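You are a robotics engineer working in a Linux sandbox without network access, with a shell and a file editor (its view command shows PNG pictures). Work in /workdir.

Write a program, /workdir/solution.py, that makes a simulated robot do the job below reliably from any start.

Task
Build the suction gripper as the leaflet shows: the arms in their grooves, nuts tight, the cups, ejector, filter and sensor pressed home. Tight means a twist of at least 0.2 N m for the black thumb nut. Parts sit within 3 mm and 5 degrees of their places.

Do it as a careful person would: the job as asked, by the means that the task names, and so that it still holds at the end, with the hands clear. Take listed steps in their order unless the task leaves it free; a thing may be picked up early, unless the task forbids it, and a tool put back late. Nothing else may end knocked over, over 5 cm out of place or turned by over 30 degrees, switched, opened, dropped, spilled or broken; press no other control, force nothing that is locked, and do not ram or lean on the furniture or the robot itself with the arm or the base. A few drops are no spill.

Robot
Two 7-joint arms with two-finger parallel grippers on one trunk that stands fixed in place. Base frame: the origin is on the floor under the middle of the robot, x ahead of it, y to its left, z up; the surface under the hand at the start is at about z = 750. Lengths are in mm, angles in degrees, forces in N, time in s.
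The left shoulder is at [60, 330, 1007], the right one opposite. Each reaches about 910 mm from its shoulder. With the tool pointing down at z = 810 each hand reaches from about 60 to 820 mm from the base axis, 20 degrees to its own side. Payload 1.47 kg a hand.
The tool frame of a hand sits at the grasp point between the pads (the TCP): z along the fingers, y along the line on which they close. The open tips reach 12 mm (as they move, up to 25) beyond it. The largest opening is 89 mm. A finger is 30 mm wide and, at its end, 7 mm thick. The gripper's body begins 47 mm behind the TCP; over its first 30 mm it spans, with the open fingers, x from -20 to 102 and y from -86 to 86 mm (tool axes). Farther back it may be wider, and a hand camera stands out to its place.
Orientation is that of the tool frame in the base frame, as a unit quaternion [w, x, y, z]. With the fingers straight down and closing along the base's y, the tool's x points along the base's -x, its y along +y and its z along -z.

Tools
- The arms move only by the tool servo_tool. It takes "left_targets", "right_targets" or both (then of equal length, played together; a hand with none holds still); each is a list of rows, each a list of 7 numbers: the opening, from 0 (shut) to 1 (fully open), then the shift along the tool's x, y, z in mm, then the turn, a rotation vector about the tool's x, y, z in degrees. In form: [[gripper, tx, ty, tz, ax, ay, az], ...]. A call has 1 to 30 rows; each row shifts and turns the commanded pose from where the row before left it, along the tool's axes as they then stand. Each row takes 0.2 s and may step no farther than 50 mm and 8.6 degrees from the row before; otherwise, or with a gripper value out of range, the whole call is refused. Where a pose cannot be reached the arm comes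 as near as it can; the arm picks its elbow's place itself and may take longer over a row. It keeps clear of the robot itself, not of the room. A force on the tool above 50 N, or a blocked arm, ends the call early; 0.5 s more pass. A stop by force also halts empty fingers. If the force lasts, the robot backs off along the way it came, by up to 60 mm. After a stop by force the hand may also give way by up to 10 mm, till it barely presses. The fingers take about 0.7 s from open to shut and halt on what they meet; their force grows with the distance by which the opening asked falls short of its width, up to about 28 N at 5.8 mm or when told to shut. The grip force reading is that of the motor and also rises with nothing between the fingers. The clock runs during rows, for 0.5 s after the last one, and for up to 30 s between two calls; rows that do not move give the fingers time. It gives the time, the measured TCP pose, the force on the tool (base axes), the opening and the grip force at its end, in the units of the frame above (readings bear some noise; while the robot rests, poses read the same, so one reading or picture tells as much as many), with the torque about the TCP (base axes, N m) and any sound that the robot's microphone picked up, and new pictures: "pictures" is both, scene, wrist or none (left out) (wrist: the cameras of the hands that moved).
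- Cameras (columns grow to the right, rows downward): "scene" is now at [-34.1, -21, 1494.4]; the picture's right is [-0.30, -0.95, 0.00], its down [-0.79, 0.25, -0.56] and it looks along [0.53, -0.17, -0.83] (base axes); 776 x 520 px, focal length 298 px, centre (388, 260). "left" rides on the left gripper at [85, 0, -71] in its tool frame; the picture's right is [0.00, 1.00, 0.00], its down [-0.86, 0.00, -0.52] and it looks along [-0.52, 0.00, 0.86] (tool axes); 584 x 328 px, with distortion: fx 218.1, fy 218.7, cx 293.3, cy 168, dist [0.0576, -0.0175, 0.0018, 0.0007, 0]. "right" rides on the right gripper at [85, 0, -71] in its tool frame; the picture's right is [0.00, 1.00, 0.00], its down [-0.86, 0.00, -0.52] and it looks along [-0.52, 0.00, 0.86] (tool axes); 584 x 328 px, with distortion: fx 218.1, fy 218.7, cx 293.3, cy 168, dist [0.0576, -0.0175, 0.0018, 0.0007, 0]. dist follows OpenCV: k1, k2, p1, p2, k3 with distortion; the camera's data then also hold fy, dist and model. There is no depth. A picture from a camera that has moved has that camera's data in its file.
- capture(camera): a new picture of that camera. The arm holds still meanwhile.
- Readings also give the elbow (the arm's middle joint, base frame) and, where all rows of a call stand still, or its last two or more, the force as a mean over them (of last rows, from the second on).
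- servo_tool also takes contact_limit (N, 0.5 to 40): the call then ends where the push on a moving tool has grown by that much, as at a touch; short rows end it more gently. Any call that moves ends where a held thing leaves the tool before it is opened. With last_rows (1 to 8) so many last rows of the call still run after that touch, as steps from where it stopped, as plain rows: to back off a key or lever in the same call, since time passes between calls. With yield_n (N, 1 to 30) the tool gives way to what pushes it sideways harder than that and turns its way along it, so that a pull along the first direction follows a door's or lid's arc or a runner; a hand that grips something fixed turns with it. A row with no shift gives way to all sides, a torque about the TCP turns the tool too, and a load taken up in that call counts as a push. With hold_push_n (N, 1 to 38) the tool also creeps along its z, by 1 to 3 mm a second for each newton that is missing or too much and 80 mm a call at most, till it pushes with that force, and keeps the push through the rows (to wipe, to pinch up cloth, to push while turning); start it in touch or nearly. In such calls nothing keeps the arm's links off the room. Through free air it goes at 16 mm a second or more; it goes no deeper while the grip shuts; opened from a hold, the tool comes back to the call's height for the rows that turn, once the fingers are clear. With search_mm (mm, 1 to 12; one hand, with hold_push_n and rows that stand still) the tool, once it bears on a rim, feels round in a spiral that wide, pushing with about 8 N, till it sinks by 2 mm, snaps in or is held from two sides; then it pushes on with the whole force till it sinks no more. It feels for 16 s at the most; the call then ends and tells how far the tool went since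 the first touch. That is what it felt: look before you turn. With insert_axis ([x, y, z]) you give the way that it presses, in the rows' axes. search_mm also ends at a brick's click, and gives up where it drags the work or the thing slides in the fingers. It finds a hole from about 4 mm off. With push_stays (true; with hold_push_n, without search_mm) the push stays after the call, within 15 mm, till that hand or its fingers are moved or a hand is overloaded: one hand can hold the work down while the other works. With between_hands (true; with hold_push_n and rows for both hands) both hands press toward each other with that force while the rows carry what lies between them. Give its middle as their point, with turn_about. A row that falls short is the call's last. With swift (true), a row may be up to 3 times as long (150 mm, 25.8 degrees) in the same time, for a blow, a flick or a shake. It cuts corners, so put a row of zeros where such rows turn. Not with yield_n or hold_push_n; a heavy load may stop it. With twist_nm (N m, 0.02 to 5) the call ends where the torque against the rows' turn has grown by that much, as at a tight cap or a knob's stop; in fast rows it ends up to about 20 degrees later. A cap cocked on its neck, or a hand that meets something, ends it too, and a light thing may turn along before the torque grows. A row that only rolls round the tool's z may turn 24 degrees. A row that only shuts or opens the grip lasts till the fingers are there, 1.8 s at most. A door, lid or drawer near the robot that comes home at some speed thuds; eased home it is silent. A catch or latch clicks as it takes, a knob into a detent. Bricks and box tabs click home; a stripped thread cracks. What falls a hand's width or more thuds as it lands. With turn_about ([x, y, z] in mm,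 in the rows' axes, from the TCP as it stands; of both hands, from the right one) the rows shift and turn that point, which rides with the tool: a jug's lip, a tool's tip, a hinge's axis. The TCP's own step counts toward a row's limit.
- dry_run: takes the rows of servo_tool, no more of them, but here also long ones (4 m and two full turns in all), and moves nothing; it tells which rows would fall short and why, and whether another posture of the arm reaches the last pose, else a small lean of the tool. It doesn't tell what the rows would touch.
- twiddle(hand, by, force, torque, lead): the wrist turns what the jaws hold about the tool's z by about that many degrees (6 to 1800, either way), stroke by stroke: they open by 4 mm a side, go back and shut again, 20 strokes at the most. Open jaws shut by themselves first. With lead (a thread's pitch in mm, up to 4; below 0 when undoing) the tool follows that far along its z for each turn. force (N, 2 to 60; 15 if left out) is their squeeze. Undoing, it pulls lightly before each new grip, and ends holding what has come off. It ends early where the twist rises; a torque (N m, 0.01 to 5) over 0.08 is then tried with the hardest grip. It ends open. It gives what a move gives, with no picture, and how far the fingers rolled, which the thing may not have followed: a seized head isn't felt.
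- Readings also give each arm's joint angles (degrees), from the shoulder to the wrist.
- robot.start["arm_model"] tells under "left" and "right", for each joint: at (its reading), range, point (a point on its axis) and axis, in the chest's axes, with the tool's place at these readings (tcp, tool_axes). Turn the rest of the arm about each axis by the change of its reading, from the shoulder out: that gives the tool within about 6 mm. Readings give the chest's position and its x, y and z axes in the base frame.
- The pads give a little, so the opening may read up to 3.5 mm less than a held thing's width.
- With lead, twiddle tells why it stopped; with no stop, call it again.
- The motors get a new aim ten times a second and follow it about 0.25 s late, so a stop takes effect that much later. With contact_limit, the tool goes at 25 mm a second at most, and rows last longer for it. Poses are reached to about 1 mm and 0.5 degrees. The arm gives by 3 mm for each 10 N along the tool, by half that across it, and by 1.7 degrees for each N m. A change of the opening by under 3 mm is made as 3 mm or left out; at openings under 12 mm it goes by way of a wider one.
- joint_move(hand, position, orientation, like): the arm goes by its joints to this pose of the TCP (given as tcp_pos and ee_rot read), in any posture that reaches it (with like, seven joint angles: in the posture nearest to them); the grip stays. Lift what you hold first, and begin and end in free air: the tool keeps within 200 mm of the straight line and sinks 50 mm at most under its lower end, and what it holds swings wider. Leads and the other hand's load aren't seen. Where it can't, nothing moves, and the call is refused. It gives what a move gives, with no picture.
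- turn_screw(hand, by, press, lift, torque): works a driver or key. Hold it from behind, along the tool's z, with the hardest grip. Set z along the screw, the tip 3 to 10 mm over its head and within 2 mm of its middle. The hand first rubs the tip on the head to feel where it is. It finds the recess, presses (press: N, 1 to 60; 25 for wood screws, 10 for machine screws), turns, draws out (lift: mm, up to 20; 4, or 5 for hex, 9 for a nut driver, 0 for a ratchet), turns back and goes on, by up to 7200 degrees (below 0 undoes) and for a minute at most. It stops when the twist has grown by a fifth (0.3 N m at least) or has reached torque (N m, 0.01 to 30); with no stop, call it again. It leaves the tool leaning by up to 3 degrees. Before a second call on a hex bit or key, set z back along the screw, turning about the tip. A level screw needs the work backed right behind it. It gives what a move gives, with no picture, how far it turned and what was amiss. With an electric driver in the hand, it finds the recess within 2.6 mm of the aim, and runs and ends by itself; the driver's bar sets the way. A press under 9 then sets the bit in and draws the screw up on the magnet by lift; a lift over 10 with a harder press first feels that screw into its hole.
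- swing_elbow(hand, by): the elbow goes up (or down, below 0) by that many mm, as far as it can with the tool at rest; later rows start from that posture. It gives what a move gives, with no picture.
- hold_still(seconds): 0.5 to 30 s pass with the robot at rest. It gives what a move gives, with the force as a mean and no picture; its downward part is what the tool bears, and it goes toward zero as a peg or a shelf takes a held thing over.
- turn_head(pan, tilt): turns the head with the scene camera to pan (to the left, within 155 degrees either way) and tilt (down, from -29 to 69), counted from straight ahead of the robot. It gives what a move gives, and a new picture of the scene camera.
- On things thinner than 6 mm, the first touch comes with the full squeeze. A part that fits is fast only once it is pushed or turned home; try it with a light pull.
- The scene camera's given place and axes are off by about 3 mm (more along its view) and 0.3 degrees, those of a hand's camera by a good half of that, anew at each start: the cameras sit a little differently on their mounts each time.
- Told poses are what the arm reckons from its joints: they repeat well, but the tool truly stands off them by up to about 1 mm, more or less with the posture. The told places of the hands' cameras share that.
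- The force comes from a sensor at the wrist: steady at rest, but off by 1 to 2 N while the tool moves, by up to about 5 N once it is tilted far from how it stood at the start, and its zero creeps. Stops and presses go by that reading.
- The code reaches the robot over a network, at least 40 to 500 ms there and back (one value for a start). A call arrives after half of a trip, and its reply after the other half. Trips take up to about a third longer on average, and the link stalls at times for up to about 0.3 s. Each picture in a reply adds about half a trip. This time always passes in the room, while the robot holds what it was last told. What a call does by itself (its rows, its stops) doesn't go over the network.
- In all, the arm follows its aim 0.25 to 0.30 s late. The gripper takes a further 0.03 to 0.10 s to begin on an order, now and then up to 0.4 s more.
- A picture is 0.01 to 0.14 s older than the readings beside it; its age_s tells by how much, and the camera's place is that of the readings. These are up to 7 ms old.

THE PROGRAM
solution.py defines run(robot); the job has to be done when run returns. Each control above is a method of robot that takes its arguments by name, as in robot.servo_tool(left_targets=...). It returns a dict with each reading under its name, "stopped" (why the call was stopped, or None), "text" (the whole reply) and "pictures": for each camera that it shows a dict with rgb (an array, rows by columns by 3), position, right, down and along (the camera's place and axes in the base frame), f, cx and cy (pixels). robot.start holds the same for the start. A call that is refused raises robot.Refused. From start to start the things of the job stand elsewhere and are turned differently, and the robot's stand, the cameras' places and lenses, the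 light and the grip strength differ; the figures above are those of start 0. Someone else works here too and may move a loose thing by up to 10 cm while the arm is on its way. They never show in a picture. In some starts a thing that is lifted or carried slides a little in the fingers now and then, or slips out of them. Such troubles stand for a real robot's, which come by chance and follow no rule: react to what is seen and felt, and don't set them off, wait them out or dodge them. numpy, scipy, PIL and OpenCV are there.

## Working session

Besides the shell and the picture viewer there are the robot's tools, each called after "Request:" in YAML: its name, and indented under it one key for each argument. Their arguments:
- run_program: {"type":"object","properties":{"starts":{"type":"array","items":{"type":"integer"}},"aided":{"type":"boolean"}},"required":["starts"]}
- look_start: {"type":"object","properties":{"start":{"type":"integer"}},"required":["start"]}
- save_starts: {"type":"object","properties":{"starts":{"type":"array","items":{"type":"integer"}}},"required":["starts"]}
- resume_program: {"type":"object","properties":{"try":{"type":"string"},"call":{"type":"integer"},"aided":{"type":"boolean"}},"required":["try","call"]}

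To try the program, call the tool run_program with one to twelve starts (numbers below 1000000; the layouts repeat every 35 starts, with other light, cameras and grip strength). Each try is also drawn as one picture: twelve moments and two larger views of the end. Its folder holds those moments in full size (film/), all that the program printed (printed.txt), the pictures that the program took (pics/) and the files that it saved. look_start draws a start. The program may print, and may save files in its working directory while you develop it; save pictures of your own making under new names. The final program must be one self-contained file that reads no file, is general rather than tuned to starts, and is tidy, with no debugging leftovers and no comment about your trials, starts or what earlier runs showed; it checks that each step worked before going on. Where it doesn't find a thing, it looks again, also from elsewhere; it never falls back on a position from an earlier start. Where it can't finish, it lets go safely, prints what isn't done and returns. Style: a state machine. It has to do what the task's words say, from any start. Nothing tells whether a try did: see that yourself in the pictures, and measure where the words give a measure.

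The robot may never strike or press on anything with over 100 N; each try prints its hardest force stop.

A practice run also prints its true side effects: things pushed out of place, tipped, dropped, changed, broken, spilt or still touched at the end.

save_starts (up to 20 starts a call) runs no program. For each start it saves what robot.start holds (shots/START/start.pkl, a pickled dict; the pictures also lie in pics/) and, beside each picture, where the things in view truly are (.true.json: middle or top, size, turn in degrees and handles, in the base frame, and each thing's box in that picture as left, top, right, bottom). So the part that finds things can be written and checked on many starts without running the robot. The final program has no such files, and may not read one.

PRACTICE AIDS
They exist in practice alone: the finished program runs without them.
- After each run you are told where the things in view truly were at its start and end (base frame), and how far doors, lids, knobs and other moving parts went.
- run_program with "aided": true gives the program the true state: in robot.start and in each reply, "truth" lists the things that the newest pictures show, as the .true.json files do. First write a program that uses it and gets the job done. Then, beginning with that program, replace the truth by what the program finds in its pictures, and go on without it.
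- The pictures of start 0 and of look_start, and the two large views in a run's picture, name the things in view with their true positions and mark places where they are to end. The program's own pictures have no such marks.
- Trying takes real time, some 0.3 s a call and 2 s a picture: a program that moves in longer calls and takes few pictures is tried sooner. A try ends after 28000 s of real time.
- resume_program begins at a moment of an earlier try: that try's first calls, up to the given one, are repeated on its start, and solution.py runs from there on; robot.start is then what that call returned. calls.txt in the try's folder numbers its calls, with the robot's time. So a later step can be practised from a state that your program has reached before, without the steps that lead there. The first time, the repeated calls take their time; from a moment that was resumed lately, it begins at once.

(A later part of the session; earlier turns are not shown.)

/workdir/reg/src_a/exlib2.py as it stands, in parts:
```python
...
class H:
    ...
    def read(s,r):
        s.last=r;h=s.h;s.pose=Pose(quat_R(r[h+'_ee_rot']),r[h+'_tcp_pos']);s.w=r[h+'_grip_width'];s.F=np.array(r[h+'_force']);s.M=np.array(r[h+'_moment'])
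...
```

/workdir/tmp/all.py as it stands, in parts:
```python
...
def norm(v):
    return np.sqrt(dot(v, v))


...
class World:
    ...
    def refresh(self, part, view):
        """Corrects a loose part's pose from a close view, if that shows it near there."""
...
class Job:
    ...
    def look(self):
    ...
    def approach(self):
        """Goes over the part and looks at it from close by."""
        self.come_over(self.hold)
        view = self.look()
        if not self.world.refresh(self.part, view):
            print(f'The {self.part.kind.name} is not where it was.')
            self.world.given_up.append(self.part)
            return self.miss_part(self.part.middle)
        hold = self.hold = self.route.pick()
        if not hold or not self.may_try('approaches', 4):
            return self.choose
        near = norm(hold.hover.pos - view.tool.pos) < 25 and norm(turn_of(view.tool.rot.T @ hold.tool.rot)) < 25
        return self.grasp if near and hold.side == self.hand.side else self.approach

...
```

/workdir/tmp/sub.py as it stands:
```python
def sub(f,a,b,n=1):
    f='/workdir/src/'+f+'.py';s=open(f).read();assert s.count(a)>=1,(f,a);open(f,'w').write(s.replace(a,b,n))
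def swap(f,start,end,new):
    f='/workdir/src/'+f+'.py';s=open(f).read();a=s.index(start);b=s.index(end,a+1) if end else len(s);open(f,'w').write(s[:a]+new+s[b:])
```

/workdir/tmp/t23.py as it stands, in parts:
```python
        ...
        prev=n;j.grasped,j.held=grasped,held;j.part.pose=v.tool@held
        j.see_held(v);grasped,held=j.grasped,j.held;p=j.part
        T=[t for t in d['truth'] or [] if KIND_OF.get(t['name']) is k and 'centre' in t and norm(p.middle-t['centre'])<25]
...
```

```bash
cd /workdir && python - <<'E'
exec(open('/workdir/tmp/sub.py').read())
sub('g_job',"        view = self.look()\n        if not self.world.refresh(self.part, view):","        view, before = self.look(), self.part.middle\n        if not self.world.refresh(self.part, view):")
sub('g_job',"        return self.grasp if near and hold.side == self.hand.side else self.approach",
"        steady = norm(self.part.middle - before) < 8 or self.count['approaches'] > 2\n        return self.grasp if near and steady and hold.side == self.hand.side else self.approach")
E
cat tmp/mock.py | head -70; cat tmp/build.py
```

```text
# crude kinematic stand-in for the robot, to catch coding errors: python tmp/mock.py layout [seed] [slip chance]
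import sys,os
ARGS=sys.argv[1:];_n=__name__;__name__='x';exec(open('/workdir/tmp/plan.py').read().replace("'tmp/off.py'","'/workdir/tmp/off.py'"));__name__=_n
d='/workdir/runs/mock_%s'%ARGS[0];os.makedirs(d,exist_ok=True);os.chdir(d)
exec(open('/workdir/src/z_debug.py').read().replace("eval(open('/workdir/tmp/opt.txt').read())","{}"))
class Mock:
    class Refused(Exception): pass
    def __init__(s,layout,seed,slip):
        s.rng=np.random.default_rng(seed);s.W=world_of(layout,s.rng);s.slip=slip;s.t=0;s.snapped=set()
        s.aim={'left':Pose(DOWN,(446,125,1028)),'right':Pose(DOWN,(418,-199,1084))};s.pose=dict(s.aim)
        s.q={k:best_posture(k,p[None])[0][0] for k,p in s.aim.items()};s.w={k:88.8 for k in s.aim};s.held={k:None for k in s.aim};s.f={k:0 for k in s.aim}
        s.start=s.reply()
    def reply(s,stopped=None,text=''):
        r=dict(time_s=s.t,stopped=stopped,text=text)
        for k,p in s.pose.items():
            r.update({k+'_tcp_pos':p.pos.tolist(),k+'_ee_rot':np.roll(Rotation.from_matrix(np.array(p.rot)).as_quat(),1).tolist(),k+'_force':[0,0,s.f[k]],k+'_grip_width':round(s.w[k],1),k+'_joint angles':s.q[k].tolist()})
        return r
    def slot_under(s,part):
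        for sl in s.W.slots+s.W.sockets:
            if (sl.kind is part.kind or sl.kind is None and part.kind in FITTINGS) and sl.part in(None,part):
                off=s.W.seat(sl).inverse()@part.pose
                if norm(off.pos[:2])<2.5 and angle(off.axis,Z)<10 and off.pos[2]<sl.entry+30: return sl
    def gap(s,part):
        sl=s.slot_under(part)
        if sl: return part.pose.pos[2]-s.W.seat(sl).pos[2]-(0 if part in s.snapped else sl.slack),sl
        return s.W.floor.plus(s.W.things([part,SURROUNDINGS,KIT_BOARD,LEAFLET])).gaps(part.pose(part.kind.solid.skin(3))).min(),None
    def release(s,k,wild=False):
        part,_=s.held[k];s.held[k]=None;g,sl=s.gap(part)
        if sl: s.W.put(part,s.W.seat(sl).shifted((0 if part in s.snapped else sl.slack)*Z),sl);return
        q=guess_of(part.kind,part.pose)
        if wild: q+=s.rng.normal(size=6)*(20,20,0,40,60*(not part.kind.is_arm),40*part.kind.is_arm)
        if not part.kind.is_arm: q=guess_of(part.kind,tumbled(part.kind,q))
        s.W.put(part,tumbled(part.kind,at_rest(part.kind,q[None])[0]));s.W.put(part,part.pose.shifted(-s.gap(part)[0]*Z))
    def place(s,k):
        s.pose[k]=s.aim[k];s.f[k]=0;part=None
        if s.held[k]: part,rel=s.held[k];part.pose=s.aim[k]@rel;g,sl=s.gap(part) if part.pose.pos[2]<900 else (9,None)
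        elif s.w[k]<3:
            tip=s.aim[k](TIP*Z);near=[p for p in s.W.parts if p.kind in FITTINGS and p.slot and norm((p.pose.pos-tip)[:2])<12]
            if near: part=near[0];sl=part.slot;g=tip[2]-part.pose.pos[2]-part.kind.solid.high[2]
        if part and g<0:
            s.pose[k]=s.aim[k].shifted(-g*Z);s.f[k]=-g/0.7
            if s.held[k]: part.pose=s.pose[k]@rel
            if s.f[k]>20 and sl in s.W.slots and part not in s.snapped and (part.kind.is_cup or part.kind in FITTINGS):
                s.snapped.add(part)
                if not s.held[k]: s.W.put(part,s.W.seat(sl),sl)
                s.place(k);return 'heard: snap'
        return ''
    def grip(s,k,w):
        if s.held[k]:
            if w>s.w[k]+1: s.release(k);s.w[k]=w
            return
        if w<s.w[k]-1:
            for p in s.W.parts:
                pts=s.pose[k].inverse()(p.pose(p.kind.solid.skin(1.5)));m=(abs(pts[:,0])<15)&(pts[:,2]<TIP)&(pts[:,2]>-11)&(abs(pts[:,1])<s.w[k]/2+1)
                if m.any() and np.ptp(pts[m,1])>w:
                    rel=(s.pose[k].inverse()@p.pose).shifted(-Y*(pts[m,1].max()+pts[m,1].min())/2);s.w[k]=np.ptp(pts[m,1]);s.held[k]=(p,rel);s.W.put(p,p.pose);return
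        s.w[k]=w
    def maybe_slip(s,k):
        if s.held[k] and s.held[k][0] not in s.snapped and s.rng.random()<s.slip:
            log('MOCK SLIP');s.release(k,True);s.w[k]=0;return True
    def servo_tool(s,left_targets=None,right_targets=None,contact_limit=None,**kw):
        k='left' if left_targets else 'right';rows=left_targets or right_targets;f0=s.f[k];text='';stop=None
        assert len(rows)<=30
        for row in rows:
            assert norm(np.array(row[1:4]))<=50 and norm(np.array(row[4:]))<=8.6 and 0<=row[0]<=1
            s.t+=.2;s.aim[k]=s.aim[k]@Pose(turn(np.array(row[4:],float)),row[1:4]);s.grip(k,row[0]*88.8);text+=s.place(k)
            if contact_limit and s.f[k]-f0>contact_limit: stop='touch';text+=" on the row's line";break
        q=postures_near(k,s.pose[k][None],s.q[k])
        if len(q): s.q[k]=q[0]
        else: log('MOCK no posture')
import sys,os,pickle
import numpy as np
def source(pieces):
    s=''.join(open(f'/workdir/src/{f}.py').read() for f in pieces)
    return s.replace('#COLOURS\n',open('/workdir/src/colours.txt').read())
ALL=[f[:-3] for f in sorted(os.listdir('/workdir/src')) if f[1]=='_' and f.endswith('.py') and f[0]<'z']
if __name__=='__main__':
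    open('/workdir/solution.py','w').write(source(ALL+sys.argv[1:]).rstrip()+'\n')
```

```bash
cd /workdir && sed -i 's/        j.see_held(v);grasped,held=j.grasped,j.held;p=j.part/        j.see_held(v)\n        if j.grasped is not grasped: print(run,n,d["state"],k.name,"REGRASPED by %.0f"%norm(turn_of(grasped.rot.T@j.grasped.rot)))\n        grasped,held=j.grasped,j.held;p=j.part/' tmp/t23.py && python tmp/t23.py '017_start*' arm,nut,ejector,filter,sensor | cut -c1-200 | tail -60; cat reg/t21_b14.txt
```

```text
017_start10 24 set_down long arm [ 0.3  0.2 -2.7] tilt 2 est 0 w 12.3
017_start10 33 carry short arm [-0.7  1.2 -2.3] tilt 31 est 32 w 19.9
017_start10 141 carry filter [ 9.1  0.5 12.9] tilt 90 est 89 w 20.7
017_start10 142 mount filter [ 9.  -1.  14.1] tilt 178 est 1 w 20.3
017_start10 143 mount filter [ 8.5 -0.5 12.7] tilt 179 est 1 w 20.3
017_start10 144 mount filter [ 7.7 -1.3 12.5] tilt 178 est 0 w 20.3
017_start10 145 carry filter [ 9.4 -1.  13.8] tilt 178 est 0 w 20.3
017_start10 146 mount filter [ 8.4 -0.3 12. ] tilt 177 est 0 w 20.3
017_start10 147 mount filter [ 9.1 -0.5 13.9] tilt 177 est 0 w 20.3
017_start10 148 mount filter [ 8.4 -0.4 11.8] tilt 177 est 0 w 20.3
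017_start2 11 carry long arm [-1.2  2.1 -1.7] tilt 16 est 6 w 22.0
017_start2 12 set_down long arm [-0.2  2.1 -3.4] tilt 10 est 1 w 22.0
017_start21 166 mount sensor [ 1.9 -0.3 -0.8] tilt 6 est 2 w 23.7
017_start25 198 mount sensor [-2.2 -0.5  1.7] tilt 1 est 0 w 24.0
017_start25 199 mount sensor [-2.5 -0.3  2. ] tilt 1 est 0 w 24.0
017_start28 15 set_down long arm [ 9.6 -1.4 -5.7] tilt 3 est 0 w 12.5
017_start28 24 carry long arm [ 2.1 -0.8 -2.8] tilt 1 est 1 w 12.5
017_start28 25 set_down long arm [ 0.8 -0.1 -3.5] tilt 1 est 0 w 12.5
017_start28 27 carry long arm [ 0.8  0.3 -2.4] tilt 0 est 0 w 20.0
017_start28 30 mount long arm [ 0.7 -0.1 -2.8] tilt 0 est 0 w 20.0
017_start31 15 carry long arm [14.2  2.  -6.9] tilt 38 est 50 w 12.5
017_start31 16 set_down long arm [15.   1.5 -7.4] tilt 13 est 0 w 12.5
017_start33 25 carry long arm [21.9 -3.2 -9.8] tilt 76 est 94 w 12.5
017_start33 26 set_down long arm [ 18.6  -2.3 -11.4] tilt 7 est 12 w 12.5
017_start33 40 mount short arm [ 0.4 -0.8 -2.9] tilt 0 est 1 w 20.0
017_start67 36 carry long arm [-2.2 -0.5  1.5] tilt 8 est 9 w 20.4
017_start67 38 mount long arm [-0.2 -0.3  1.8] tilt 5 est 0 w 20.4
017_start67 46 carry short arm [ 1.7 -2.   0.5] tilt 90 est 90 w 12.4
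017_start7 29 mount short arm [ 2.4  0.4 -1.5] tilt 1 est 0 w 19.9
Counter({('thumb nut', 'good'): 135, ('long arm', 'good'): 106, ('ejector', 'good'): 75, ('filter', 'good'): 56, ('short arm', 'good'): 47, ('sensor', 'good'): 42, ('long arm', 'bad'): 14, ('filter', 
014_start13 15 38s 
014_start16 15 32s 
014_start20 15 27s 
014_start27 15 35s 
014_start30 15 44s 
014_start32 15 41s 
014_start34 15 35s 
014_start35 15 26s off thumb nut [ 2. -3.  3.] tilt 0 est 38
014_start36 15 38s 
014_start43 15 41s 
```

```bash
cd /workdir && timeout 500 python tmp/mock.py 26 1 0.01 2>&1 | tail -15; grep -c . runs/mock_26/log.txt; grep -n "Traceback" -A12 runs/mock_26/log.txt | head -40; cat reg/t21_b14.txt | tail -3
```

```text
the blue cup met nothing at its place.
the blue cup met nothing at its place.
the blue cup met nothing at its place.
the blue cup met nothing at its place.
the blue cup met nothing at its place.
the blue cup met nothing at its place.
the blue cup met nothing at its place.
the blue cup met nothing at its place.
the blue cup met nothing at its place.
the blue cup met nothing at its place.
the blue cup met nothing at its place.
the blue cup met nothing at its place.
the blue cup met nothing at its place.
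Not done: near cup of the right arm, far cup of the middle arm, near cup of the middle arm, ejector, filter, sensor.
mock mounted 9 fast 7 calls [1114] looks [290]
2207
014_start46 15 32s 
014_start58 15 41s 
Counter({'good': 179, 'off': 1}) 437.3673837184906
```

```bash
cd /workdir && cat tmp/opt.txt && python tmp/build.py z_debug && rm -rf src_018 && cp -r src src_018
```

```text
dict(sim_limit=3300,real_limit=6600)
```

Request:
run_program:
  starts: [38,15,18,24,40,44,81,49,51,93,70,39]
  aided: true

```text
start 38: the program ran to its end; ended at 1557 s after 686 calls; force stops 0; side effects: none; picture: runs/018_start38/film.png
truly, at the start (base frame, mm): long silver arm middle [655.0, 300.0, 788.0], turned -90.0 degrees; short black arm middle [561.0, 260.0, 785.0], turned -97.0 degrees; long silver arm middle [563.0, 191.0, 786.0], turned -107.0 degrees; black thumb nut middle [432.0, 100.0, 759.0], turned -10.0 degrees; blue bellows cup middle [750.0, 79.0, 774.0], turned -112.0 degrees; blue bellows cup middle [763.0, -239.0, 774.0], turned -119.0 degrees; black thumb nut middle [364.0, 1.0, 759.0], turned -138.0 degrees; orange flat cup middle [774.0, -407.0, 762.0], turned 93.0 degrees; orange flat cup middle [739.0, -341.0, 770.0], turned 129.0 degrees; black thumb nut middle [353.0, 102.0, 759.0], turned -76.0 degrees; blue bellows cup middle [661.0, -383.0, 774.0], turned 144.0 degrees; blue bellows cup middle [605.0, -312.0, 774.0], turned 162.0 degrees; red ejector middle [543.0, -32.0, 767.0], turned 139.0 degrees; white filter middle [431.0, -71.0, 761.0], turned 69.0 degrees; green vacuum sensor middle [511.0, -74.0, 770.0], turned -6.0 degrees; gripper body middle [640.0, -20.0, 805.0], turned -90.0 degrees
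truly, at the end (base frame, mm): long silver arm middle [640.0, 92.0, 847.0], turned -90.0 degrees; short black arm middle [640.0, -20.0, 847.0], turned -90.0 degrees; long silver arm middle [640.0, -132.0, 847.0], turned -90.0 degrees; black thumb nut middle [640.0, -132.0, 848.0], turned -32.0 degrees; blue bellows cup middle [562.0, 92.0, 877.0], turned -159.0 degrees; blue bellows cup middle [718.0, 92.0, 877.0], turned -116.0 degrees; black thumb nut middle [640.0, -20.0, 848.0], turned -176.0 degrees; orange flat cup middle [590.0, -20.0, 873.0], turned -178.0 degrees; orange flat cup middle [690.0, -20.0, 874.0], turned 137.0 degrees; black thumb nut middle [640.0, 92.0, 848.0], turned -103.0 degrees; blue bellows cup middle [562.0, -132.0, 877.0], turned 140.0 degrees; blue bellows cup middle [718.0, -132.0, 877.0], turned 159.0 degrees; red ejector middle [666.0, 36.0, 849.0], turned -8.0 degrees; white filter middle [614.0, 36.0, 848.0], turned 133.0 degrees; green vacuum sensor middle [639.0, -76.0, 843.0], turned -71.0 degrees; white antistatic t-shirt middle [598.0, -521.0, 793.0], its own corners (two of the hem, then the upper outer ends) [[473.0, -527.0, 759.0], [618.0, -504.0, 752.0], [501.0, -626.0, 753.0], [516.0, -458.0, 751.0]], the middle of its top edge [725.0, -549.0, 763.0], 13% lying open
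the left hand was held back.
The gripper is built.

start 15: the program ran to its end; ended at 1598 s after 751 calls; force stops 0; side effects: none; picture: runs/018_start15/film.png
truly, at the start (base frame, mm): long silver arm middle [626.0, 228.0, 785.0], turned -104.0 degrees; short black arm middle [672.0, 116.0, 787.0], turned -38.0 degrees; long silver arm middle [761.0, -32.0, 780.0], turned -177.0 degrees; black thumb nut middle [491.0, 103.0, 767.0], turned -123.0 degrees; blue bellows cup middle [741.0, -285.0, 774.0], turned 131.0 degrees; blue bellows cup middle [787.0, -182.0, 766.0], turned 145.0 degrees; black thumb nut middle [430.0, 97.0, 759.0], turned 3.0 degrees; orange flat cup middle [620.0, -363.0, 770.0], turned 64.0 degrees; orange flat cup middle [626.0, -479.0, 770.0], turned -14.0 degrees; black thumb nut middle [528.0, -22.0, 767.0], turned -147.0 degrees; blue bellows cup middle [680.0, -413.0, 774.0], turned -138.0 degrees; blue bellows cup middle [825.0, -430.0, 766.0], turned -35.0 degrees; red ejector middle [766.0, -334.0, 767.0], turned -142.0 degrees; white filter middle [386.0, -156.0, 761.0], turned -2.0 degrees; green vacuum sensor middle [529.0, -361.0, 770.0], turned -118.0 degrees; white antistatic t-shirt middle [598.0, -621.0, 793.0], its own corners (two of the hem, then the upper outer ends) [[473.0, -627.0, 759.0], [618.0, -604.0, 752.0], [501.0, -726.0, 753.0], [516.0, -558.0, 751.0]], the middle of its top edge [725.0, -649.0, 763.0], 13% lying open
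truly, at the end (base frame, mm): long silver arm middle [639.0, -8.0, 847.0], turned -90.0 degrees; short black arm middle [639.0, -120.0, 847.0], turned -90.0 degrees; long silver arm middle [639.0, -232.0, 847.0], turned -90.0 degrees; black thumb nut middle [640.0, -8.0, 848.0], turned -148.0 degrees; blue bellows cup middle [718.0, -8.0, 877.0], turned 117.0 degrees; blue bellows cup middle [561.0, -9.0, 877.0], turned -92.0 degrees; black thumb nut middle [640.0, -232.0, 848.0], turned -20.0 degrees; orange flat cup middle [690.0, -120.0, 874.0], turned 61.0 degrees; orange flat cup middle [589.0, -120.0, 873.0], turned -23.0 degrees; black thumb nut middle [640.0, -120.0, 848.0], turned -178.0 degrees; blue bellows cup middle [717.0, -232.0, 877.0], turned -136.0 degrees; blue bellows cup middle [561.0, -232.0, 877.0], turned -153.0 degrees; red ejector middle [666.0, -64.0, 849.0], turned 103.0 degrees; white filter middle [614.0, -64.0, 848.0], turned -156.0 degrees; green vacuum sensor middle [640.0, -176.0, 843.0], turned -6.0 degrees; white antistatic t-shirt middle [598.0, -621.0, 793.0], its own corners (two of the hem, then the upper outer ends) [[473.0, -627.0, 759.0], [618.0, -604.0, 752.0], [501.0, -726.0, 753.0], [516.0, -558.0, 751.0]], the middle of its top edge [725.0, -649.0, 763.0], 13% lying open
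The gripper is built.

start 18: the program ran to its end; ended at 1529 s after 682 calls; force stops 0; side effects: none; picture: runs/018_start18/film.png
truly, at the start (base frame, mm): long silver arm middle [653.0, 237.0, 784.0], turned -74.0 degrees; short black arm middle [749.0, 137.0, 783.0], turned 68.0 degrees; long silver arm middle [757.0, -69.0, 780.0], turned 176.0 degrees; black thumb nut middle [380.0, -170.0, 759.0], turned 60.0 degrees; blue bellows cup middle [546.0, -236.0, 774.0], turned 89.0 degrees; blue bellows cup middle [791.0, -193.0, 766.0], turned 7.0 degrees; black thumb nut middle [498.0, 198.0, 767.0], turned -86.0 degrees; orange flat cup middle [783.0, -511.0, 762.0], turned -76.0 degrees; orange flat cup middle [675.0, -405.0, 770.0], turned 178.0 degrees; black thumb nut middle [521.0, -112.0, 767.0], turned 157.0 degrees; blue bellows cup middle [762.0, -393.0, 774.0], turned 173.0 degrees; blue bellows cup middle [597.0, -469.0, 774.0], turned -59.0 degrees; red ejector middle [747.0, -267.0, 767.0], turned -122.0 degrees; white filter middle [321.0, -334.0, 761.0], turned 11.0 degrees; green vacuum sensor middle [501.0, -236.0, 770.0], turned -162.0 degrees; white antistatic t-shirt middle [598.0, -621.0, 793.0], its own corners (two of the hem, then the upper outer ends) [[473.0, -627.0, 759.0], [618.0, -604.0, 752.0], [501.0, -726.0, 753.0], [516.0, -558.0, 751.0]], the middle of its top edge [725.0, -649.0, 763.0], 13% lying open
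truly, at the end (base frame, mm): long silver arm middle [640.0, -8.0, 847.0], turned -90.0 degrees; short black arm middle [640.0, -120.0, 847.0], turned 90.0 degrees; long silver arm middle [640.0, -232.0, 847.0], turned 90.0 degrees; black thumb nut middle [640.0, -120.0, 848.0], turned 33.0 degrees; blue bellows cup middle [562.0, -9.0, 877.0], turned 94.0 degrees; blue bellows cup middle [718.0, -8.0, 877.0], turned -80.0 degrees; black thumb nut middle [640.0, -8.0, 848.0], turned -113.0 degrees; orange flat cup middle [589.0, -120.0, 874.0], turned -60.0 degrees; orange flat cup middle [690.0, -120.0, 873.0], turned 179.0 degrees; black thumb nut middle [640.0, -232.0, 848.0], turned 129.0 degrees; blue bellows cup middle [718.0, -232.0, 877.0], turned 173.0 degrees; blue bellows cup middle [562.0, -232.0, 877.0], turned -63.0 degrees; red ejector middle [666.0, -64.0, 849.0], turned -172.0 degrees; white filter middle [614.0, -64.0, 848.0], turned 167.0 degrees; green vacuum sensor middle [640.0, -176.0, 843.0], turned -95.0 degrees; white antistatic t-shirt middle [598.0, -621.0, 793.0], its own corners (two of the hem, then the upper outer ends) [[473.0, -627.0, 759.0], [618.0, -604.0, 752.0], [501.0, -726.0, 753.0], [516.0, -558.0, 751.0]], the middle of its top edge [725.0, -649.0, 763.0], 13% lying open
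the blue cup is not in the fingers.
The gripper is built.

start 24: the program ran to its end; ended at 1441 s after 611 calls; force stops 0; side effects: none; picture: runs/018_start24/film.png
truly, at the start (base frame, mm): long silver arm middle [686.0, 233.0, 780.0], turned -100.0 degrees; short black arm middle [740.0, 130.0, 784.0], turned -101.0 degrees; long silver arm middle [655.0, 76.0, 788.0], turned -90.0 degrees; black thumb nut middle [458.0, 178.0, 767.0], turned -121.0 degrees; blue bellows cup middle [739.0, -20.0, 774.0], turned 158.0 degrees; blue bellows cup middle [803.0, -346.0, 766.0], turned -8.0 degrees; black thumb nut middle [333.0, -1.0, 759.0], turned 98.0 degrees; orange flat cup middle [653.0, -471.0, 770.0], turned -107.0 degrees; orange flat cup middle [584.0, -359.0, 770.0], turned 92.0 degrees; black thumb nut middle [464.0, -137.0, 767.0], turned -87.0 degrees; blue bellows cup middle [790.0, -490.0, 766.0], turned -41.0 degrees; blue bellows cup middle [596.0, -485.0, 774.0], turned -96.0 degrees; red ejector middle [739.0, -270.0, 767.0], turned 4.0 degrees; white filter middle [381.0, -364.0, 761.0], turned 41.0 degrees; green vacuum sensor middle [469.0, -442.0, 770.0], turned 73.0 degrees; gripper body middle [640.0, -120.0, 805.0], turned -90.0 degrees
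truly, at the end (base frame, mm): long silver arm middle [640.0, -232.0, 847.0], turned -90.0 degrees; short black arm middle [640.0, -120.0, 847.0], turned -90.0 degrees; long silver arm middle [640.0, -8.0, 847.0], turned -90.0 degrees; black thumb nut middle [640.0, -8.0, 848.0], turned -154.0 degrees; blue bellows cup middle [739.0, -20.0, 774.0], turned 158.0 degrees; blue bellows cup middle [718.0, -8.0, 877.0], turned 1.0 degrees; black thumb nut middle [640.0, -232.0, 848.0], turned 64.0 degrees; orange flat cup middle [653.0, -471.0, 770.0], turned -107.0 degrees; orange flat cup middle [584.0, -359.0, 770.0], turned 92.0 degrees; black thumb nut middle [640.0, -120.0, 848.0], turned -115.0 degrees; blue bellows cup middle [718.0, -232.0, 877.0], turned -29.0 degrees; blue bellows cup middle [562.0, -9.0, 877.0], turned -100.0 degrees; red ejector middle [400.0, -250.0, 759.0], turned 180.0 degrees; white filter middle [381.0, -364.0, 761.0], turned 41.0 degrees; green vacuum sensor middle [467.0, -441.0, 770.0], turned 163.0 degrees; white antistatic t-shirt middle [598.0, -621.0, 793.0], its own corners (two of the hem, then the upper outer ends) [[473.0, -627.0, 759.0], [618.0, -604.0, 752.0], [501.0, -726.0, 753.0], [516.0, -558.0, 751.0]], the middle of its top edge [725.0, -649.0, 763.0], 13% lying open
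There is no way to take the blue cup where it lies.
There is no way to take the blue cup where it lies.
There is no way to take the blue cup where it lies.
There is no way to take the blue cup where it lies.
There is no way to take the blue cup where it lies.
There is no way to take the blue cup where it lies.
There is no way to take the blue cup where it lies.
There is no way to take the blue cup where it lies.
There is no way to take the blue cup where it lies.
There is no way to take the blue cup where it lies.
Not done: near cup of the right arm, far cup of the middle arm, near cup of the middle arm, ejector, filter, sensor.

start 40: the program ran to its end; ended at 1882 s after 740 calls; force stops 0; side effects: none; picture: runs/018_start40/film.png
truly, at the start (base frame, mm): long silver arm middle [642.0, 274.0, 787.0], turned -101.0 degrees; short black arm middle [655.0, 188.0, 788.0], turned -90.0 degrees; long silver arm middle [655.0, 126.0, 788.0], turned -90.0 degrees; black thumb nut middle [462.0, 1.0, 767.0], turned -86.0 degrees; blue bellows cup middle [538.0, -135.0, 774.0], turned -22.0 degrees; blue bellows cup middle [753.0, 18.0, 774.0], turned -159.0 degrees; black thumb nut middle [429.0, 96.0, 759.0], turned -87.0 degrees; orange flat cup middle [569.0, -330.0, 770.0], turned 13.0 degrees; orange flat cup middle [654.0, -349.0, 770.0], turned 145.0 degrees; black thumb nut middle [517.0, 261.0, 767.0], turned -152.0 degrees; blue bellows cup middle [750.0, -430.0, 774.0], turned 59.0 degrees; blue bellows cup middle [823.0, -357.0, 766.0], turned -49.0 degrees; red ejector middle [536.0, 43.0, 767.0], turned 75.0 degrees; white filter middle [485.0, -61.0, 769.0], turned 52.0 degrees; green vacuum sensor middle [486.0, -248.0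, 770.0], turned 146.0 degrees; folded white t-shirt middle [627.0, 484.0, 779.0], turned -89.0 degrees
truly, at the end (base frame, mm): long silver arm middle [639.0, -182.0, 847.0], turned 90.0 degrees; short black arm middle [639.0, -70.0, 847.0], turned -90.0 degrees; long silver arm middle [640.0, 42.0, 847.0], turned -91.0 degrees; black thumb nut middle [639.0, -70.0, 848.0], turned -125.0 degrees; blue bellows cup middle [718.0, 40.0, 877.0], turned -23.0 degrees; blue bellows cup middle [562.0, 44.0, 877.0], turned -49.0 degrees; black thumb nut middle [639.0, -182.0, 848.0], turned -118.0 degrees; orange flat cup middle [689.0, -71.0, 873.0], turned 20.0 degrees; orange flat cup middle [589.0, -70.0, 873.0], turned 147.0 degrees; black thumb nut middle [640.0, 42.0, 848.0], turned 165.0 degrees; blue bellows cup middle [561.0, -182.0, 877.0], turned 61.0 degrees; blue bellows cup middle [717.0, -182.0, 877.0], turned -35.0 degrees; red ejector middle [666.0, -14.0, 849.0], turned 179.0 degrees; white filter middle [614.0, -14.0, 848.0], turned -77.0 degrees; green vacuum sensor middle [639.0, -126.0, 843.0], turned -116.0 degrees; white antistatic t-shirt middle [598.0, -571.0, 793.0], its own corners (two of the hem, then the upper outer ends) [[473.0, -577.0, 759.0], [618.0, -554.0, 752.0], [501.0, -676.0, 753.0], [516.0, -508.0, 751.0]], the middle of its top edge [725.0, -599.0, 763.0], 13% lying open
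the filter has turned in the fingers.
the filter did not go in.
The gripper is built.

start 44: the program ran to its end; ended at 2093 s after 841 calls; force stops 0; side effects: none; picture: runs/018_start44/film.png
truly, at the start (base frame, mm): long silver arm middle [625.0, 156.0, 788.0], turned 118.0 degrees; short black arm middle [651.0, 263.0, 772.0], turned 90.0 degrees; long silver arm middle [751.0, 72.0, 780.0], turned 1.0 degrees; black thumb nut middle [484.0, 25.0, 767.0], turned 148.0 degrees; blue bellows cup middle [542.0, -252.0, 774.0], turned 75.0 degrees; blue bellows cup middle [756.0, -67.0, 774.0], turned -123.0 degrees; black thumb nut middle [503.0, 74.0, 767.0], turned 165.0 degrees; orange flat cup middle [569.0, -385.0, 770.0], turned 49.0 degrees; orange flat cup middle [575.0, -467.0, 770.0], turned 44.0 degrees; black thumb nut middle [478.0, -184.0, 767.0], turned 38.0 degrees; blue bellows cup middle [661.0, -399.0, 774.0], turned -168.0 degrees; blue bellows cup middle [641.0, -480.0, 774.0], turned -156.0 degrees; red ejector middle [805.0, -107.0, 759.0], turned -104.0 degrees; white filter middle [495.0, -509.0, 761.0], turned -84.0 degrees; green vacuum sensor middle [429.0, -454.0, 767.0], turned -173.0 degrees
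truly, at the end (base frame, mm): long silver arm middle [638.0, -232.0, 847.0], turned -91.0 degrees; short black arm middle [638.0, -119.0, 847.0], turned 89.0 degrees; long silver arm middle [640.0, -7.0, 847.0], turned 90.0 degrees; black thumb nut middle [638.0, -232.0, 848.0], turned 113.0 degrees; blue bellows cup middle [718.0, -8.0, 877.0], turned 100.0 degrees; blue bellows cup middle [562.0, -7.0, 877.0], turned -6.0 degrees; black thumb nut middle [640.0, -8.0, 848.0], turned 133.0 degrees; orange flat cup middle [689.0, -120.0, 874.0], turned 23.0 degrees; orange flat cup middle [588.0, -119.0, 874.0], turned 44.0 degrees; black thumb nut middle [639.0, -120.0, 848.0], turned 15.0 degrees; blue bellows cup middle [716.0, -233.0, 877.0], turned -165.0 degrees; blue bellows cup middle [560.0, -231.0, 877.0], turned -162.0 degrees; red ejector middle [666.0, -64.0, 849.0], turned 22.0 degrees; white filter middle [613.0, -63.0, 848.0], turned 65.0 degrees; green vacuum sensor middle [638.0, -176.0, 843.0], turned -49.0 degrees; white antistatic t-shirt middle [598.0, -621.0, 793.0], its own corners (two of the hem, then the upper outer ends) [[473.0, -627.0, 759.0], [618.0, -604.0, 752.0], [501.0, -726.0, 753.0], [516.0, -558.0, 751.0]], the middle of its top edge [725.0, -649.0, 763.0], 13% lying open
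the left hand was held back.
the left arm was stopped on its way: stopped (left hand): the held thing left the tool; the commanded pose is now the measured one.
The long arm is not where it was.
the right hand was held back.
the right hand was held back.
the right hand was held back.
the right hand was held back.
The blue cup is not where it was.
the right hand was held back.
the right arm was stopped on its way: stopped (right hand): the held thing left the tool; the commanded pose is now the measured one.
the left hand was held back.
The gripper is built.

start 81: the program ran to its end; ended at 1637 s after 686 calls; force stops 0; side effects: none; picture: runs/018_start81/film.png
truly, at the start (base frame, mm): long silver arm middle [635.0, 273.0, 773.0], turned -87.0 degrees; short black arm middle [620.0, 136.0, 788.0], turned -80.0 degrees; long silver arm middle [767.0, 3.0, 780.0], turned 11.0 degrees; black thumb nut middle [433.0, 32.0, 763.0], turned 5.0 degrees; blue bellows cup middle [781.0, -145.0, 766.0], turned -19.0 degrees; blue bellows cup middle [540.0, -208.0, 774.0], turned -63.0 degrees; black thumb nut middle [428.0, -148.0, 759.0], turned -140.0 degrees; orange flat cup middle [689.0, -377.0, 770.0], turned 21.0 degrees; orange flat cup middle [779.0, -465.0, 762.0], turned -138.0 degrees; black thumb nut middle [428.0, -60.0, 759.0], turned 96.0 degrees; blue bellows cup middle [605.0, -365.0, 774.0], turned -88.0 degrees; blue bellows cup middle [604.0, -463.0, 774.0], turned -5.0 degrees; red ejector middle [759.0, -220.0, 767.0], turned -83.0 degrees; white filter middle [484.0, -417.0, 769.0], turned 47.0 degrees; green vacuum sensor middle [477.0, -344.0, 770.0], turned 38.0 degrees; gripper body middle [640.0, -120.0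, 805.0], turned -90.0 degrees
truly, at the end (base frame, mm): long silver arm middle [641.0, -8.0, 847.0], turned -90.0 degrees; short black arm middle [639.0, -120.0, 847.0], turned -90.0 degrees; long silver arm middle [640.0, -232.0, 847.0], turned 90.0 degrees; black thumb nut middle [640.0, -8.0, 848.0], turned -54.0 degrees; blue bellows cup middle [719.0, -7.0, 877.0], turned -19.0 degrees; blue bellows cup middle [563.0, -9.0, 877.0], turned -61.0 degrees; black thumb nut middle [640.0, -120.0, 848.0], turned -165.0 degrees; orange flat cup middle [689.0, -120.0, 874.0], turned 22.0 degrees; orange flat cup middle [589.0, -120.0, 873.0], turned -125.0 degrees; black thumb nut middle [640.0, -232.0, 848.0], turned 67.0 degrees; blue bellows cup middle [718.0, -232.0, 877.0], turned -91.0 degrees; blue bellows cup middle [562.0, -232.0, 877.0], turned -4.0 degrees; red ejector middle [666.0, -64.0, 849.0], turned -123.0 degrees; white filter middle [614.0, -64.0, 848.0], turned 147.0 degrees; green vacuum sensor middle [640.0, -176.0, 843.0], turned -107.0 degrees; white antistatic t-shirt middle [598.0, -621.0, 793.0], its own corners (two of the hem, then the upper outer ends) [[473.0, -627.0, 759.0], [618.0, -604.0, 752.0], [501.0, -726.0, 753.0], [516.0, -558.0, 751.0]], the middle of its top edge [725.0, -649.0, 763.0], 13% lying open
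the thumb nut has turned in the fingers.
The gripper is built.

start 49: the program ran to its end; ended at 1900 s after 800 calls; force stops 0; side effects: none; picture: runs/018_start49/film.png
truly, at the start (base frame, mm): long silver arm middle [724.0, 229.0, 780.0], turned 69.0 degrees; short black arm middle [635.0, 147.0, 788.0], turned 95.0 degrees; long silver arm middle [730.0, 83.0, 780.0], turned -1.0 degrees; black thumb nut middle [499.0, -23.0, 767.0], turned -143.0 degrees; blue bellows cup middle [794.0, -330.0, 766.0], turned 45.0 degrees; blue bellows cup middle [589.0, -312.0, 774.0], turned -178.0 degrees; black thumb nut middle [434.0, 19.0, 763.0], turned 10.0 degrees; orange flat cup middle [614.0, -388.0, 770.0], turned -126.0 degrees; orange flat cup middle [766.0, -506.0, 762.0], turned 87.0 degrees; black thumb nut middle [517.0, -151.0, 767.0], turned -146.0 degrees; blue bellows cup middle [720.0, -444.0, 774.0], turned -90.0 degrees; blue bellows cup middle [581.0, -457.0, 774.0], turned -46.0 degrees; red ejector middle [736.0, -329.0, 767.0], turned 139.0 degrees; white filter middle [361.0, -416.0, 761.0], turned 34.0 degrees; green vacuum sensor middle [511.0, -433.0, 770.0], turned -75.0 degrees; gripper body middle [640.0, -120.0, 805.0], turned -90.0 degrees
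truly, at the end (base frame, mm): long silver arm middle [640.0, -8.0, 847.0], turned -91.0 degrees; short black arm middle [640.0, -120.0, 847.0], turned 90.0 degrees; long silver arm middle [639.0, -232.0, 847.0], turned 90.0 degrees; black thumb nut middle [640.0, -232.0, 848.0], turned -171.0 degrees; blue bellows cup middle [562.0, -7.0, 877.0], turned 53.0 degrees; blue bellows cup middle [718.0, -9.0, 877.0], turned -175.0 degrees; black thumb nut middle [640.0, -8.0, 848.0], turned -115.0 degrees; orange flat cup middle [690.0, -120.0, 874.0], turned -125.0 degrees; orange flat cup middle [590.0, -119.0, 874.0], turned 94.0 degrees; black thumb nut middle [640.0, -120.0, 848.0], turned -168.0 degrees; blue bellows cup middle [717.0, -231.0, 877.0], turned -84.0 degrees; blue bellows cup middle [562.0, -232.0, 877.0], turned -43.0 degrees; red ejector middle [666.0, -64.0, 849.0], turned -158.0 degrees; white filter middle [614.0, -64.0, 848.0], turned -170.0 degrees; green vacuum sensor middle [640.0, -176.0, 843.0], turned -6.0 degrees; white antistatic t-shirt middle [598.0, -621.0, 793.0], its own corners (two of the hem, then the upper outer ends) [[473.0, -627.0, 759.0], [618.0, -604.0, 752.0], [501.0, -726.0, 753.0], [516.0, -558.0, 751.0]], the middle of its top edge [725.0, -649.0, 763.0], 13% lying open
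the left arm was stopped on its way: stopped (left hand): the held thing left the tool; the commanded pose is now the measured one.
the left arm was stopped on its way: stopped (left hand): the held thing left the tool; the commanded pose is now the measured one.
the left arm was stopped on its way: stopped (left hand): the held thing left the tool; the commanded pose is now the measured one.
the right hand was held back.
the right arm was stopped on its way: stopped (right hand): the held thing left the tool; the commanded pose is now the measured one.
The gripper is built.

start 51: the program ran to its end; ended at 1681 s after 708 calls; force stops 0; side effects: none; picture: runs/018_start51/film.png
truly, at the start (base frame, mm): long silver arm middle [655.0, 200.0, 788.0], turned -90.0 degrees; short black arm middle [655.0, 138.0, 788.0], turned -90.0 degrees; long silver arm middle [785.0, -31.0, 772.0], turned -1.0 degrees; black thumb nut middle [480.0, 208.0, 767.0], turned -131.0 degrees; blue bellows cup middle [637.0, -298.0, 774.0], turned -45.0 degrees; blue bellows cup middle [540.0, -13.0, 774.0], turned 23.0 degrees; black thumb nut middle [536.0, 152.0, 767.0], turned -60.0 degrees; orange flat cup middle [557.0, -408.0, 770.0], turned -100.0 degrees; orange flat cup middle [786.0, -404.0, 762.0], turned 154.0 degrees; black thumb nut middle [434.0, 64.0, 763.0], turned 95.0 degrees; blue bellows cup middle [682.0, -546.0, 766.0], turned 91.0 degrees; blue bellows cup middle [625.0, -481.0, 774.0], turned 34.0 degrees; red ejector middle [801.0, -316.0, 759.0], turned 104.0 degrees; white filter middle [342.0, -369.0, 761.0], turned -19.0 degrees; green vacuum sensor middle [411.0, -225.0, 762.0], turned 30.0 degrees; gripper body middle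 [640.0, -120.0, 805.0], turned -90.0 degrees
truly, at the end (base frame, mm): long silver arm middle [640.0, -8.0, 847.0], turned -90.0 degrees; short black arm middle [639.0, -120.0, 847.0], turned -90.0 degrees; long silver arm middle [640.0, -233.0, 847.0], turned 90.0 degrees; black thumb nut middle [640.0, -8.0, 848.0], turned -163.0 degrees; blue bellows cup middle [562.0, -9.0, 877.0], turned -42.0 degrees; blue bellows cup middle [718.0, -8.0, 877.0], turned 93.0 degrees; black thumb nut middle [640.0, -232.0, 848.0], turned -101.0 degrees; orange flat cup middle [589.0, -120.0, 873.0], turned -93.0 degrees; orange flat cup middle [690.0, -121.0, 874.0], turned 158.0 degrees; black thumb nut middle [640.0, -120.0, 848.0], turned 109.0 degrees; blue bellows cup middle [562.0, -232.0, 877.0], turned -16.0 degrees; blue bellows cup middle [718.0, -233.0, 877.0], turned 26.0 degrees; red ejector middle [666.0, -64.0, 849.0], turned -172.0 degrees; white filter middle [614.0, -64.0, 848.0], turned 4.0 degrees; green vacuum sensor middle [640.0, -176.0, 843.0], turned -51.0 degrees; white antistatic t-shirt middle [598.0, -621.0, 793.0], its own corners (two of the hem, then the upper outer ends) [[473.0, -627.0, 759.0], [618.0, -604.0, 752.0], [501.0, -726.0, 753.0], [516.0, -558.0, 751.0]], the middle of its top edge [725.0, -649.0, 763.0], 13% lying open
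The blue cup is not where it was.
The gripper is built.

start 93: the program ran to its end; ended at 1770 s after 723 calls; force stops 0; side effects: none; picture: runs/018_start93/film.png
truly, at the start (base frame, mm): long silver arm middle [639.0, 289.0, 780.0], turned -75.0 degrees; short black arm middle [652.0, 205.0, 786.0], turned 111.0 degrees; long silver arm middle [655.0, 126.0, 788.0], turned -90.0 degrees; black thumb nut middle [418.0, 65.0, 759.0], turned 110.0 degrees; blue bellows cup middle [594.0, -294.0, 774.0], turned -104.0 degrees; blue bellows cup middle [792.0, -116.0, 763.0], turned 86.0 degrees; black thumb nut middle [552.0, 179.0, 767.0], turned -163.0 degrees; orange flat cup middle [685.0, -325.0, 770.0], turned -32.0 degrees; orange flat cup middle [790.0, -347.0, 762.0], turned -159.0 degrees; black thumb nut middle [467.0, 172.0, 767.0], turned -105.0 degrees; blue bellows cup middle [826.0, -415.0, 766.0], turned -143.0 degrees; blue bellows cup middle [604.0, -374.0, 774.0], turned 128.0 degrees; red ejector middle [552.0, -33.0, 767.0], turned 120.0 degrees; white filter middle [470.0, -155.0, 769.0], turned 81.0 degrees; green vacuum sensor middle [425.0, -247.0, 762.0], turned -178.0 degrees; gripper body middle [640.0, -70.0, 805.0], turned -90.0 degrees
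truly, at the end (base frame, mm): long silver arm middle [640.0, 42.0, 847.0], turned -90.0 degrees; short black arm middle [641.0, -70.0, 847.0], turned 90.0 degrees; long silver arm middle [640.0, -182.0, 847.0], turned -90.0 degrees; black thumb nut middle [640.0, -70.0, 848.0], turned 87.0 degrees; blue bellows cup middle [562.0, 42.0, 877.0], turned -101.0 degrees; blue bellows cup middle [718.0, 42.0, 877.0], turned 124.0 degrees; black thumb nut middle [640.0, 42.0, 848.0], turned 164.0 degrees; orange flat cup middle [690.0, -70.0, 873.0], turned -31.0 degrees; orange flat cup middle [590.0, -69.0, 874.0], turned -157.0 degrees; black thumb nut middle [640.0, -182.0, 848.0], turned -139.0 degrees; blue bellows cup middle [562.0, -182.0, 877.0], turned -59.0 degrees; blue bellows cup middle [718.0, -182.0, 877.0], turned 123.0 degrees; red ejector middle [666.0, -14.0, 849.0], turned -113.0 degrees; white filter middle [614.0, -14.0, 848.0], turned 118.0 degrees; green vacuum sensor middle [640.0, -126.0, 843.0], turned -75.0 degrees; white antistatic t-shirt middle [598.0, -571.0, 793.0], its own corners (two of the hem, then the upper outer ends) [[473.0, -577.0, 759.0], [618.0, -554.0, 752.0], [501.0, -676.0, 753.0], [516.0, -508.0, 751.0]], the middle of its top edge [725.0, -599.0, 763.0], 13% lying open
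The gripper is built.

start 70: the program ran to its end; ended at 1869 s after 849 calls; force stops 0; side effects: none; picture: runs/018_start70/film.png
truly, at the start (base frame, mm): long silver arm middle [655.0, 150.0, 788.0], turned -90.0 degrees; short black arm middle [766.0, 86.0, 780.0], turned 106.0 degrees; long silver arm middle [707.0, -22.0, 768.0], turned 93.0 degrees; black thumb nut middle [298.0, 57.0, 759.0], turned 112.0 degrees; blue bellows cup middle [742.0, -78.0, 774.0], turned -160.0 degrees; blue bellows cup middle [752.0, -263.0, 774.0], turned 45.0 degrees; black thumb nut middle [480.0, 168.0, 767.0], turned -130.0 degrees; orange flat cup middle [572.0, -503.0, 770.0], turned -60.0 degrees; orange flat cup middle [655.0, -432.0, 770.0], turned -90.0 degrees; black thumb nut middle [432.0, -156.0, 759.0], turned -110.0 degrees; blue bellows cup middle [654.0, -508.0, 774.0], turned -69.0 degrees; blue bellows cup middle [790.0, -476.0, 766.0], turned -146.0 degrees; red ejector middle [589.0, -384.0, 767.0], turned -77.0 degrees; white filter middle [479.0, -318.0, 769.0], turned 124.0 degrees; green vacuum sensor middle [508.0, -411.0, 770.0], turned 55.0 degrees; white antistatic t-shirt middle [598.0, -671.0, 793.0], its own corners (two of the hem, then the upper outer ends) [[473.0, -677.0, 759.0], [618.0, -654.0, 752.0], [501.0, -776.0, 753.0], [516.0, -608.0, 751.0]], the middle of its top edge [725.0, -699.0, 763.0], 13% lying open
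truly, at the end (base frame, mm): long silver arm middle [640.0, -58.0, 847.0], turned -91.0 degrees; short black arm middle [639.0, -170.0, 847.0], turned 89.0 degrees; long silver arm middle [639.0, -282.0, 847.0], turned -90.0 degrees; black thumb nut middle [639.0, -282.0, 848.0], turned 64.0 degrees; blue bellows cup middle [718.0, -60.0, 877.0], turned -131.0 degrees; blue bellows cup middle [562.0, -57.0, 877.0], turned -51.0 degrees; black thumb nut middle [640.0, -58.0, 848.0], turned -164.0 degrees; orange flat cup middle [589.0, -170.0, 873.0], turned -63.0 degrees; orange flat cup middle [689.0, -171.0, 873.0], turned -90.0 degrees; black thumb nut middle [640.0, -170.0, 848.0], turned -145.0 degrees; blue bellows cup middle [561.0, -282.0, 877.0], turned -63.0 degrees; blue bellows cup middle [717.0, -283.0, 877.0], turned -140.0 degrees; red ejector middle [666.0, -114.0, 849.0], turned 174.0 degrees; white filter middle [614.0, -114.0, 848.0], turned -29.0 degrees; green vacuum sensor middle [640.0, -226.0, 843.0], turned -83.0 degrees; white antistatic t-shirt middle [598.0, -671.0, 793.0], its own corners (two of the hem, then the upper outer ends) [[473.0, -677.0, 759.0], [618.0, -654.0, 752.0], [501.0, -776.0, 753.0], [516.0, -608.0, 751.0]], the middle of its top edge [725.0, -699.0, 763.0], 13% lying open
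the right arm was stopped on its way: stopped (right hand): the held thing left the tool; the commanded pose is now the measured one.
the left arm was stopped on its way: stopped (left hand): the held thing left the tool; the commanded pose is now the measured one.
the right arm was stopped on its way: stopped (right hand): the held thing left the tool; the commanded pose is now the measured one.
The gripper is built.

start 39: the program ran to its end; ended at 1603 s after 733 calls; force stops 0; side effects: none; picture: runs/018_start39/film.png
truly, at the start (base frame, mm): long silver arm middle [655.0, 200.0, 788.0], turned -90.0 degrees; short black arm middle [642.0, 151.0, 788.0], turned -78.0 degrees; long silver arm middle [547.0, 57.0, 783.0], turned -106.0 degrees; black thumb nut middle [458.0, 209.0, 767.0], turned -15.0 degrees; blue bellows cup middle [750.0, -77.0, 774.0], turned 100.0 degrees; blue bellows cup middle [797.0, -299.0, 766.0], turned 174.0 degrees; black thumb nut middle [432.0, -9.0, 759.0], turned 23.0 degrees; orange flat cup middle [644.0, -502.0, 762.0], turned -1.0 degrees; orange flat cup middle [658.0, -425.0, 770.0], turned -145.0 degrees; black thumb nut middle [520.0, -51.0, 767.0], turned -139.0 degrees; blue bellows cup middle [790.0, -500.0, 766.0], turned -61.0 degrees; blue bellows cup middle [584.0, -367.0, 774.0], turned 158.0 degrees; red ejector middle [607.0, -288.0, 767.0], turned 55.0 degrees; white filter middle [498.0, -97.0, 769.0], turned 163.0 degrees; green vacuum sensor middle [528.0, -245.0, 770.0], turned 59.0 degrees; gripper body middle [640.0, -120.0, 805.0], turned -90.0 degrees
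truly, at the end (base frame, mm): long silver arm middle [639.0, -8.0, 847.0], turned -90.0 degrees; short black arm middle [640.0, -120.0, 847.0], turned -90.0 degrees; long silver arm middle [640.0, -232.0, 847.0], turned 90.0 degrees; black thumb nut middle [640.0, -8.0, 848.0], turned -46.0 degrees; blue bellows cup middle [717.0, -9.0, 877.0], turned 136.0 degrees; blue bellows cup middle [561.0, -8.0, 877.0], turned 170.0 degrees; black thumb nut middle [640.0, -232.0, 848.0], turned 1.0 degrees; orange flat cup middle [590.0, -120.0, 874.0], turned -70.0 degrees; orange flat cup middle [690.0, -120.0, 874.0], turned -137.0 degrees; black thumb nut middle [640.0, -120.0, 848.0], turned -164.0 degrees; blue bellows cup middle [562.0, -232.0, 877.0], turned -53.0 degrees; blue bellows cup middle [718.0, -232.0, 877.0], turned 164.0 degrees; red ejector middle [666.0, -64.0, 849.0], turned -158.0 degrees; white filter middle [614.0, -64.0, 848.0], turned 165.0 degrees; green vacuum sensor middle [640.0, -176.0, 843.0], turned -161.0 degrees; white antistatic t-shirt middle [598.0, -621.0, 793.0], its own corners (two of the hem, then the upper outer ends) [[473.0, -627.0, 759.0], [618.0, -604.0, 752.0], [501.0, -726.0, 753.0], [516.0, -558.0, 751.0]], the middle of its top edge [725.0, -649.0, 763.0], 13% lying open
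the long arm is not in the fingers.
The long arm is not where it was.
The gripper is built.
```

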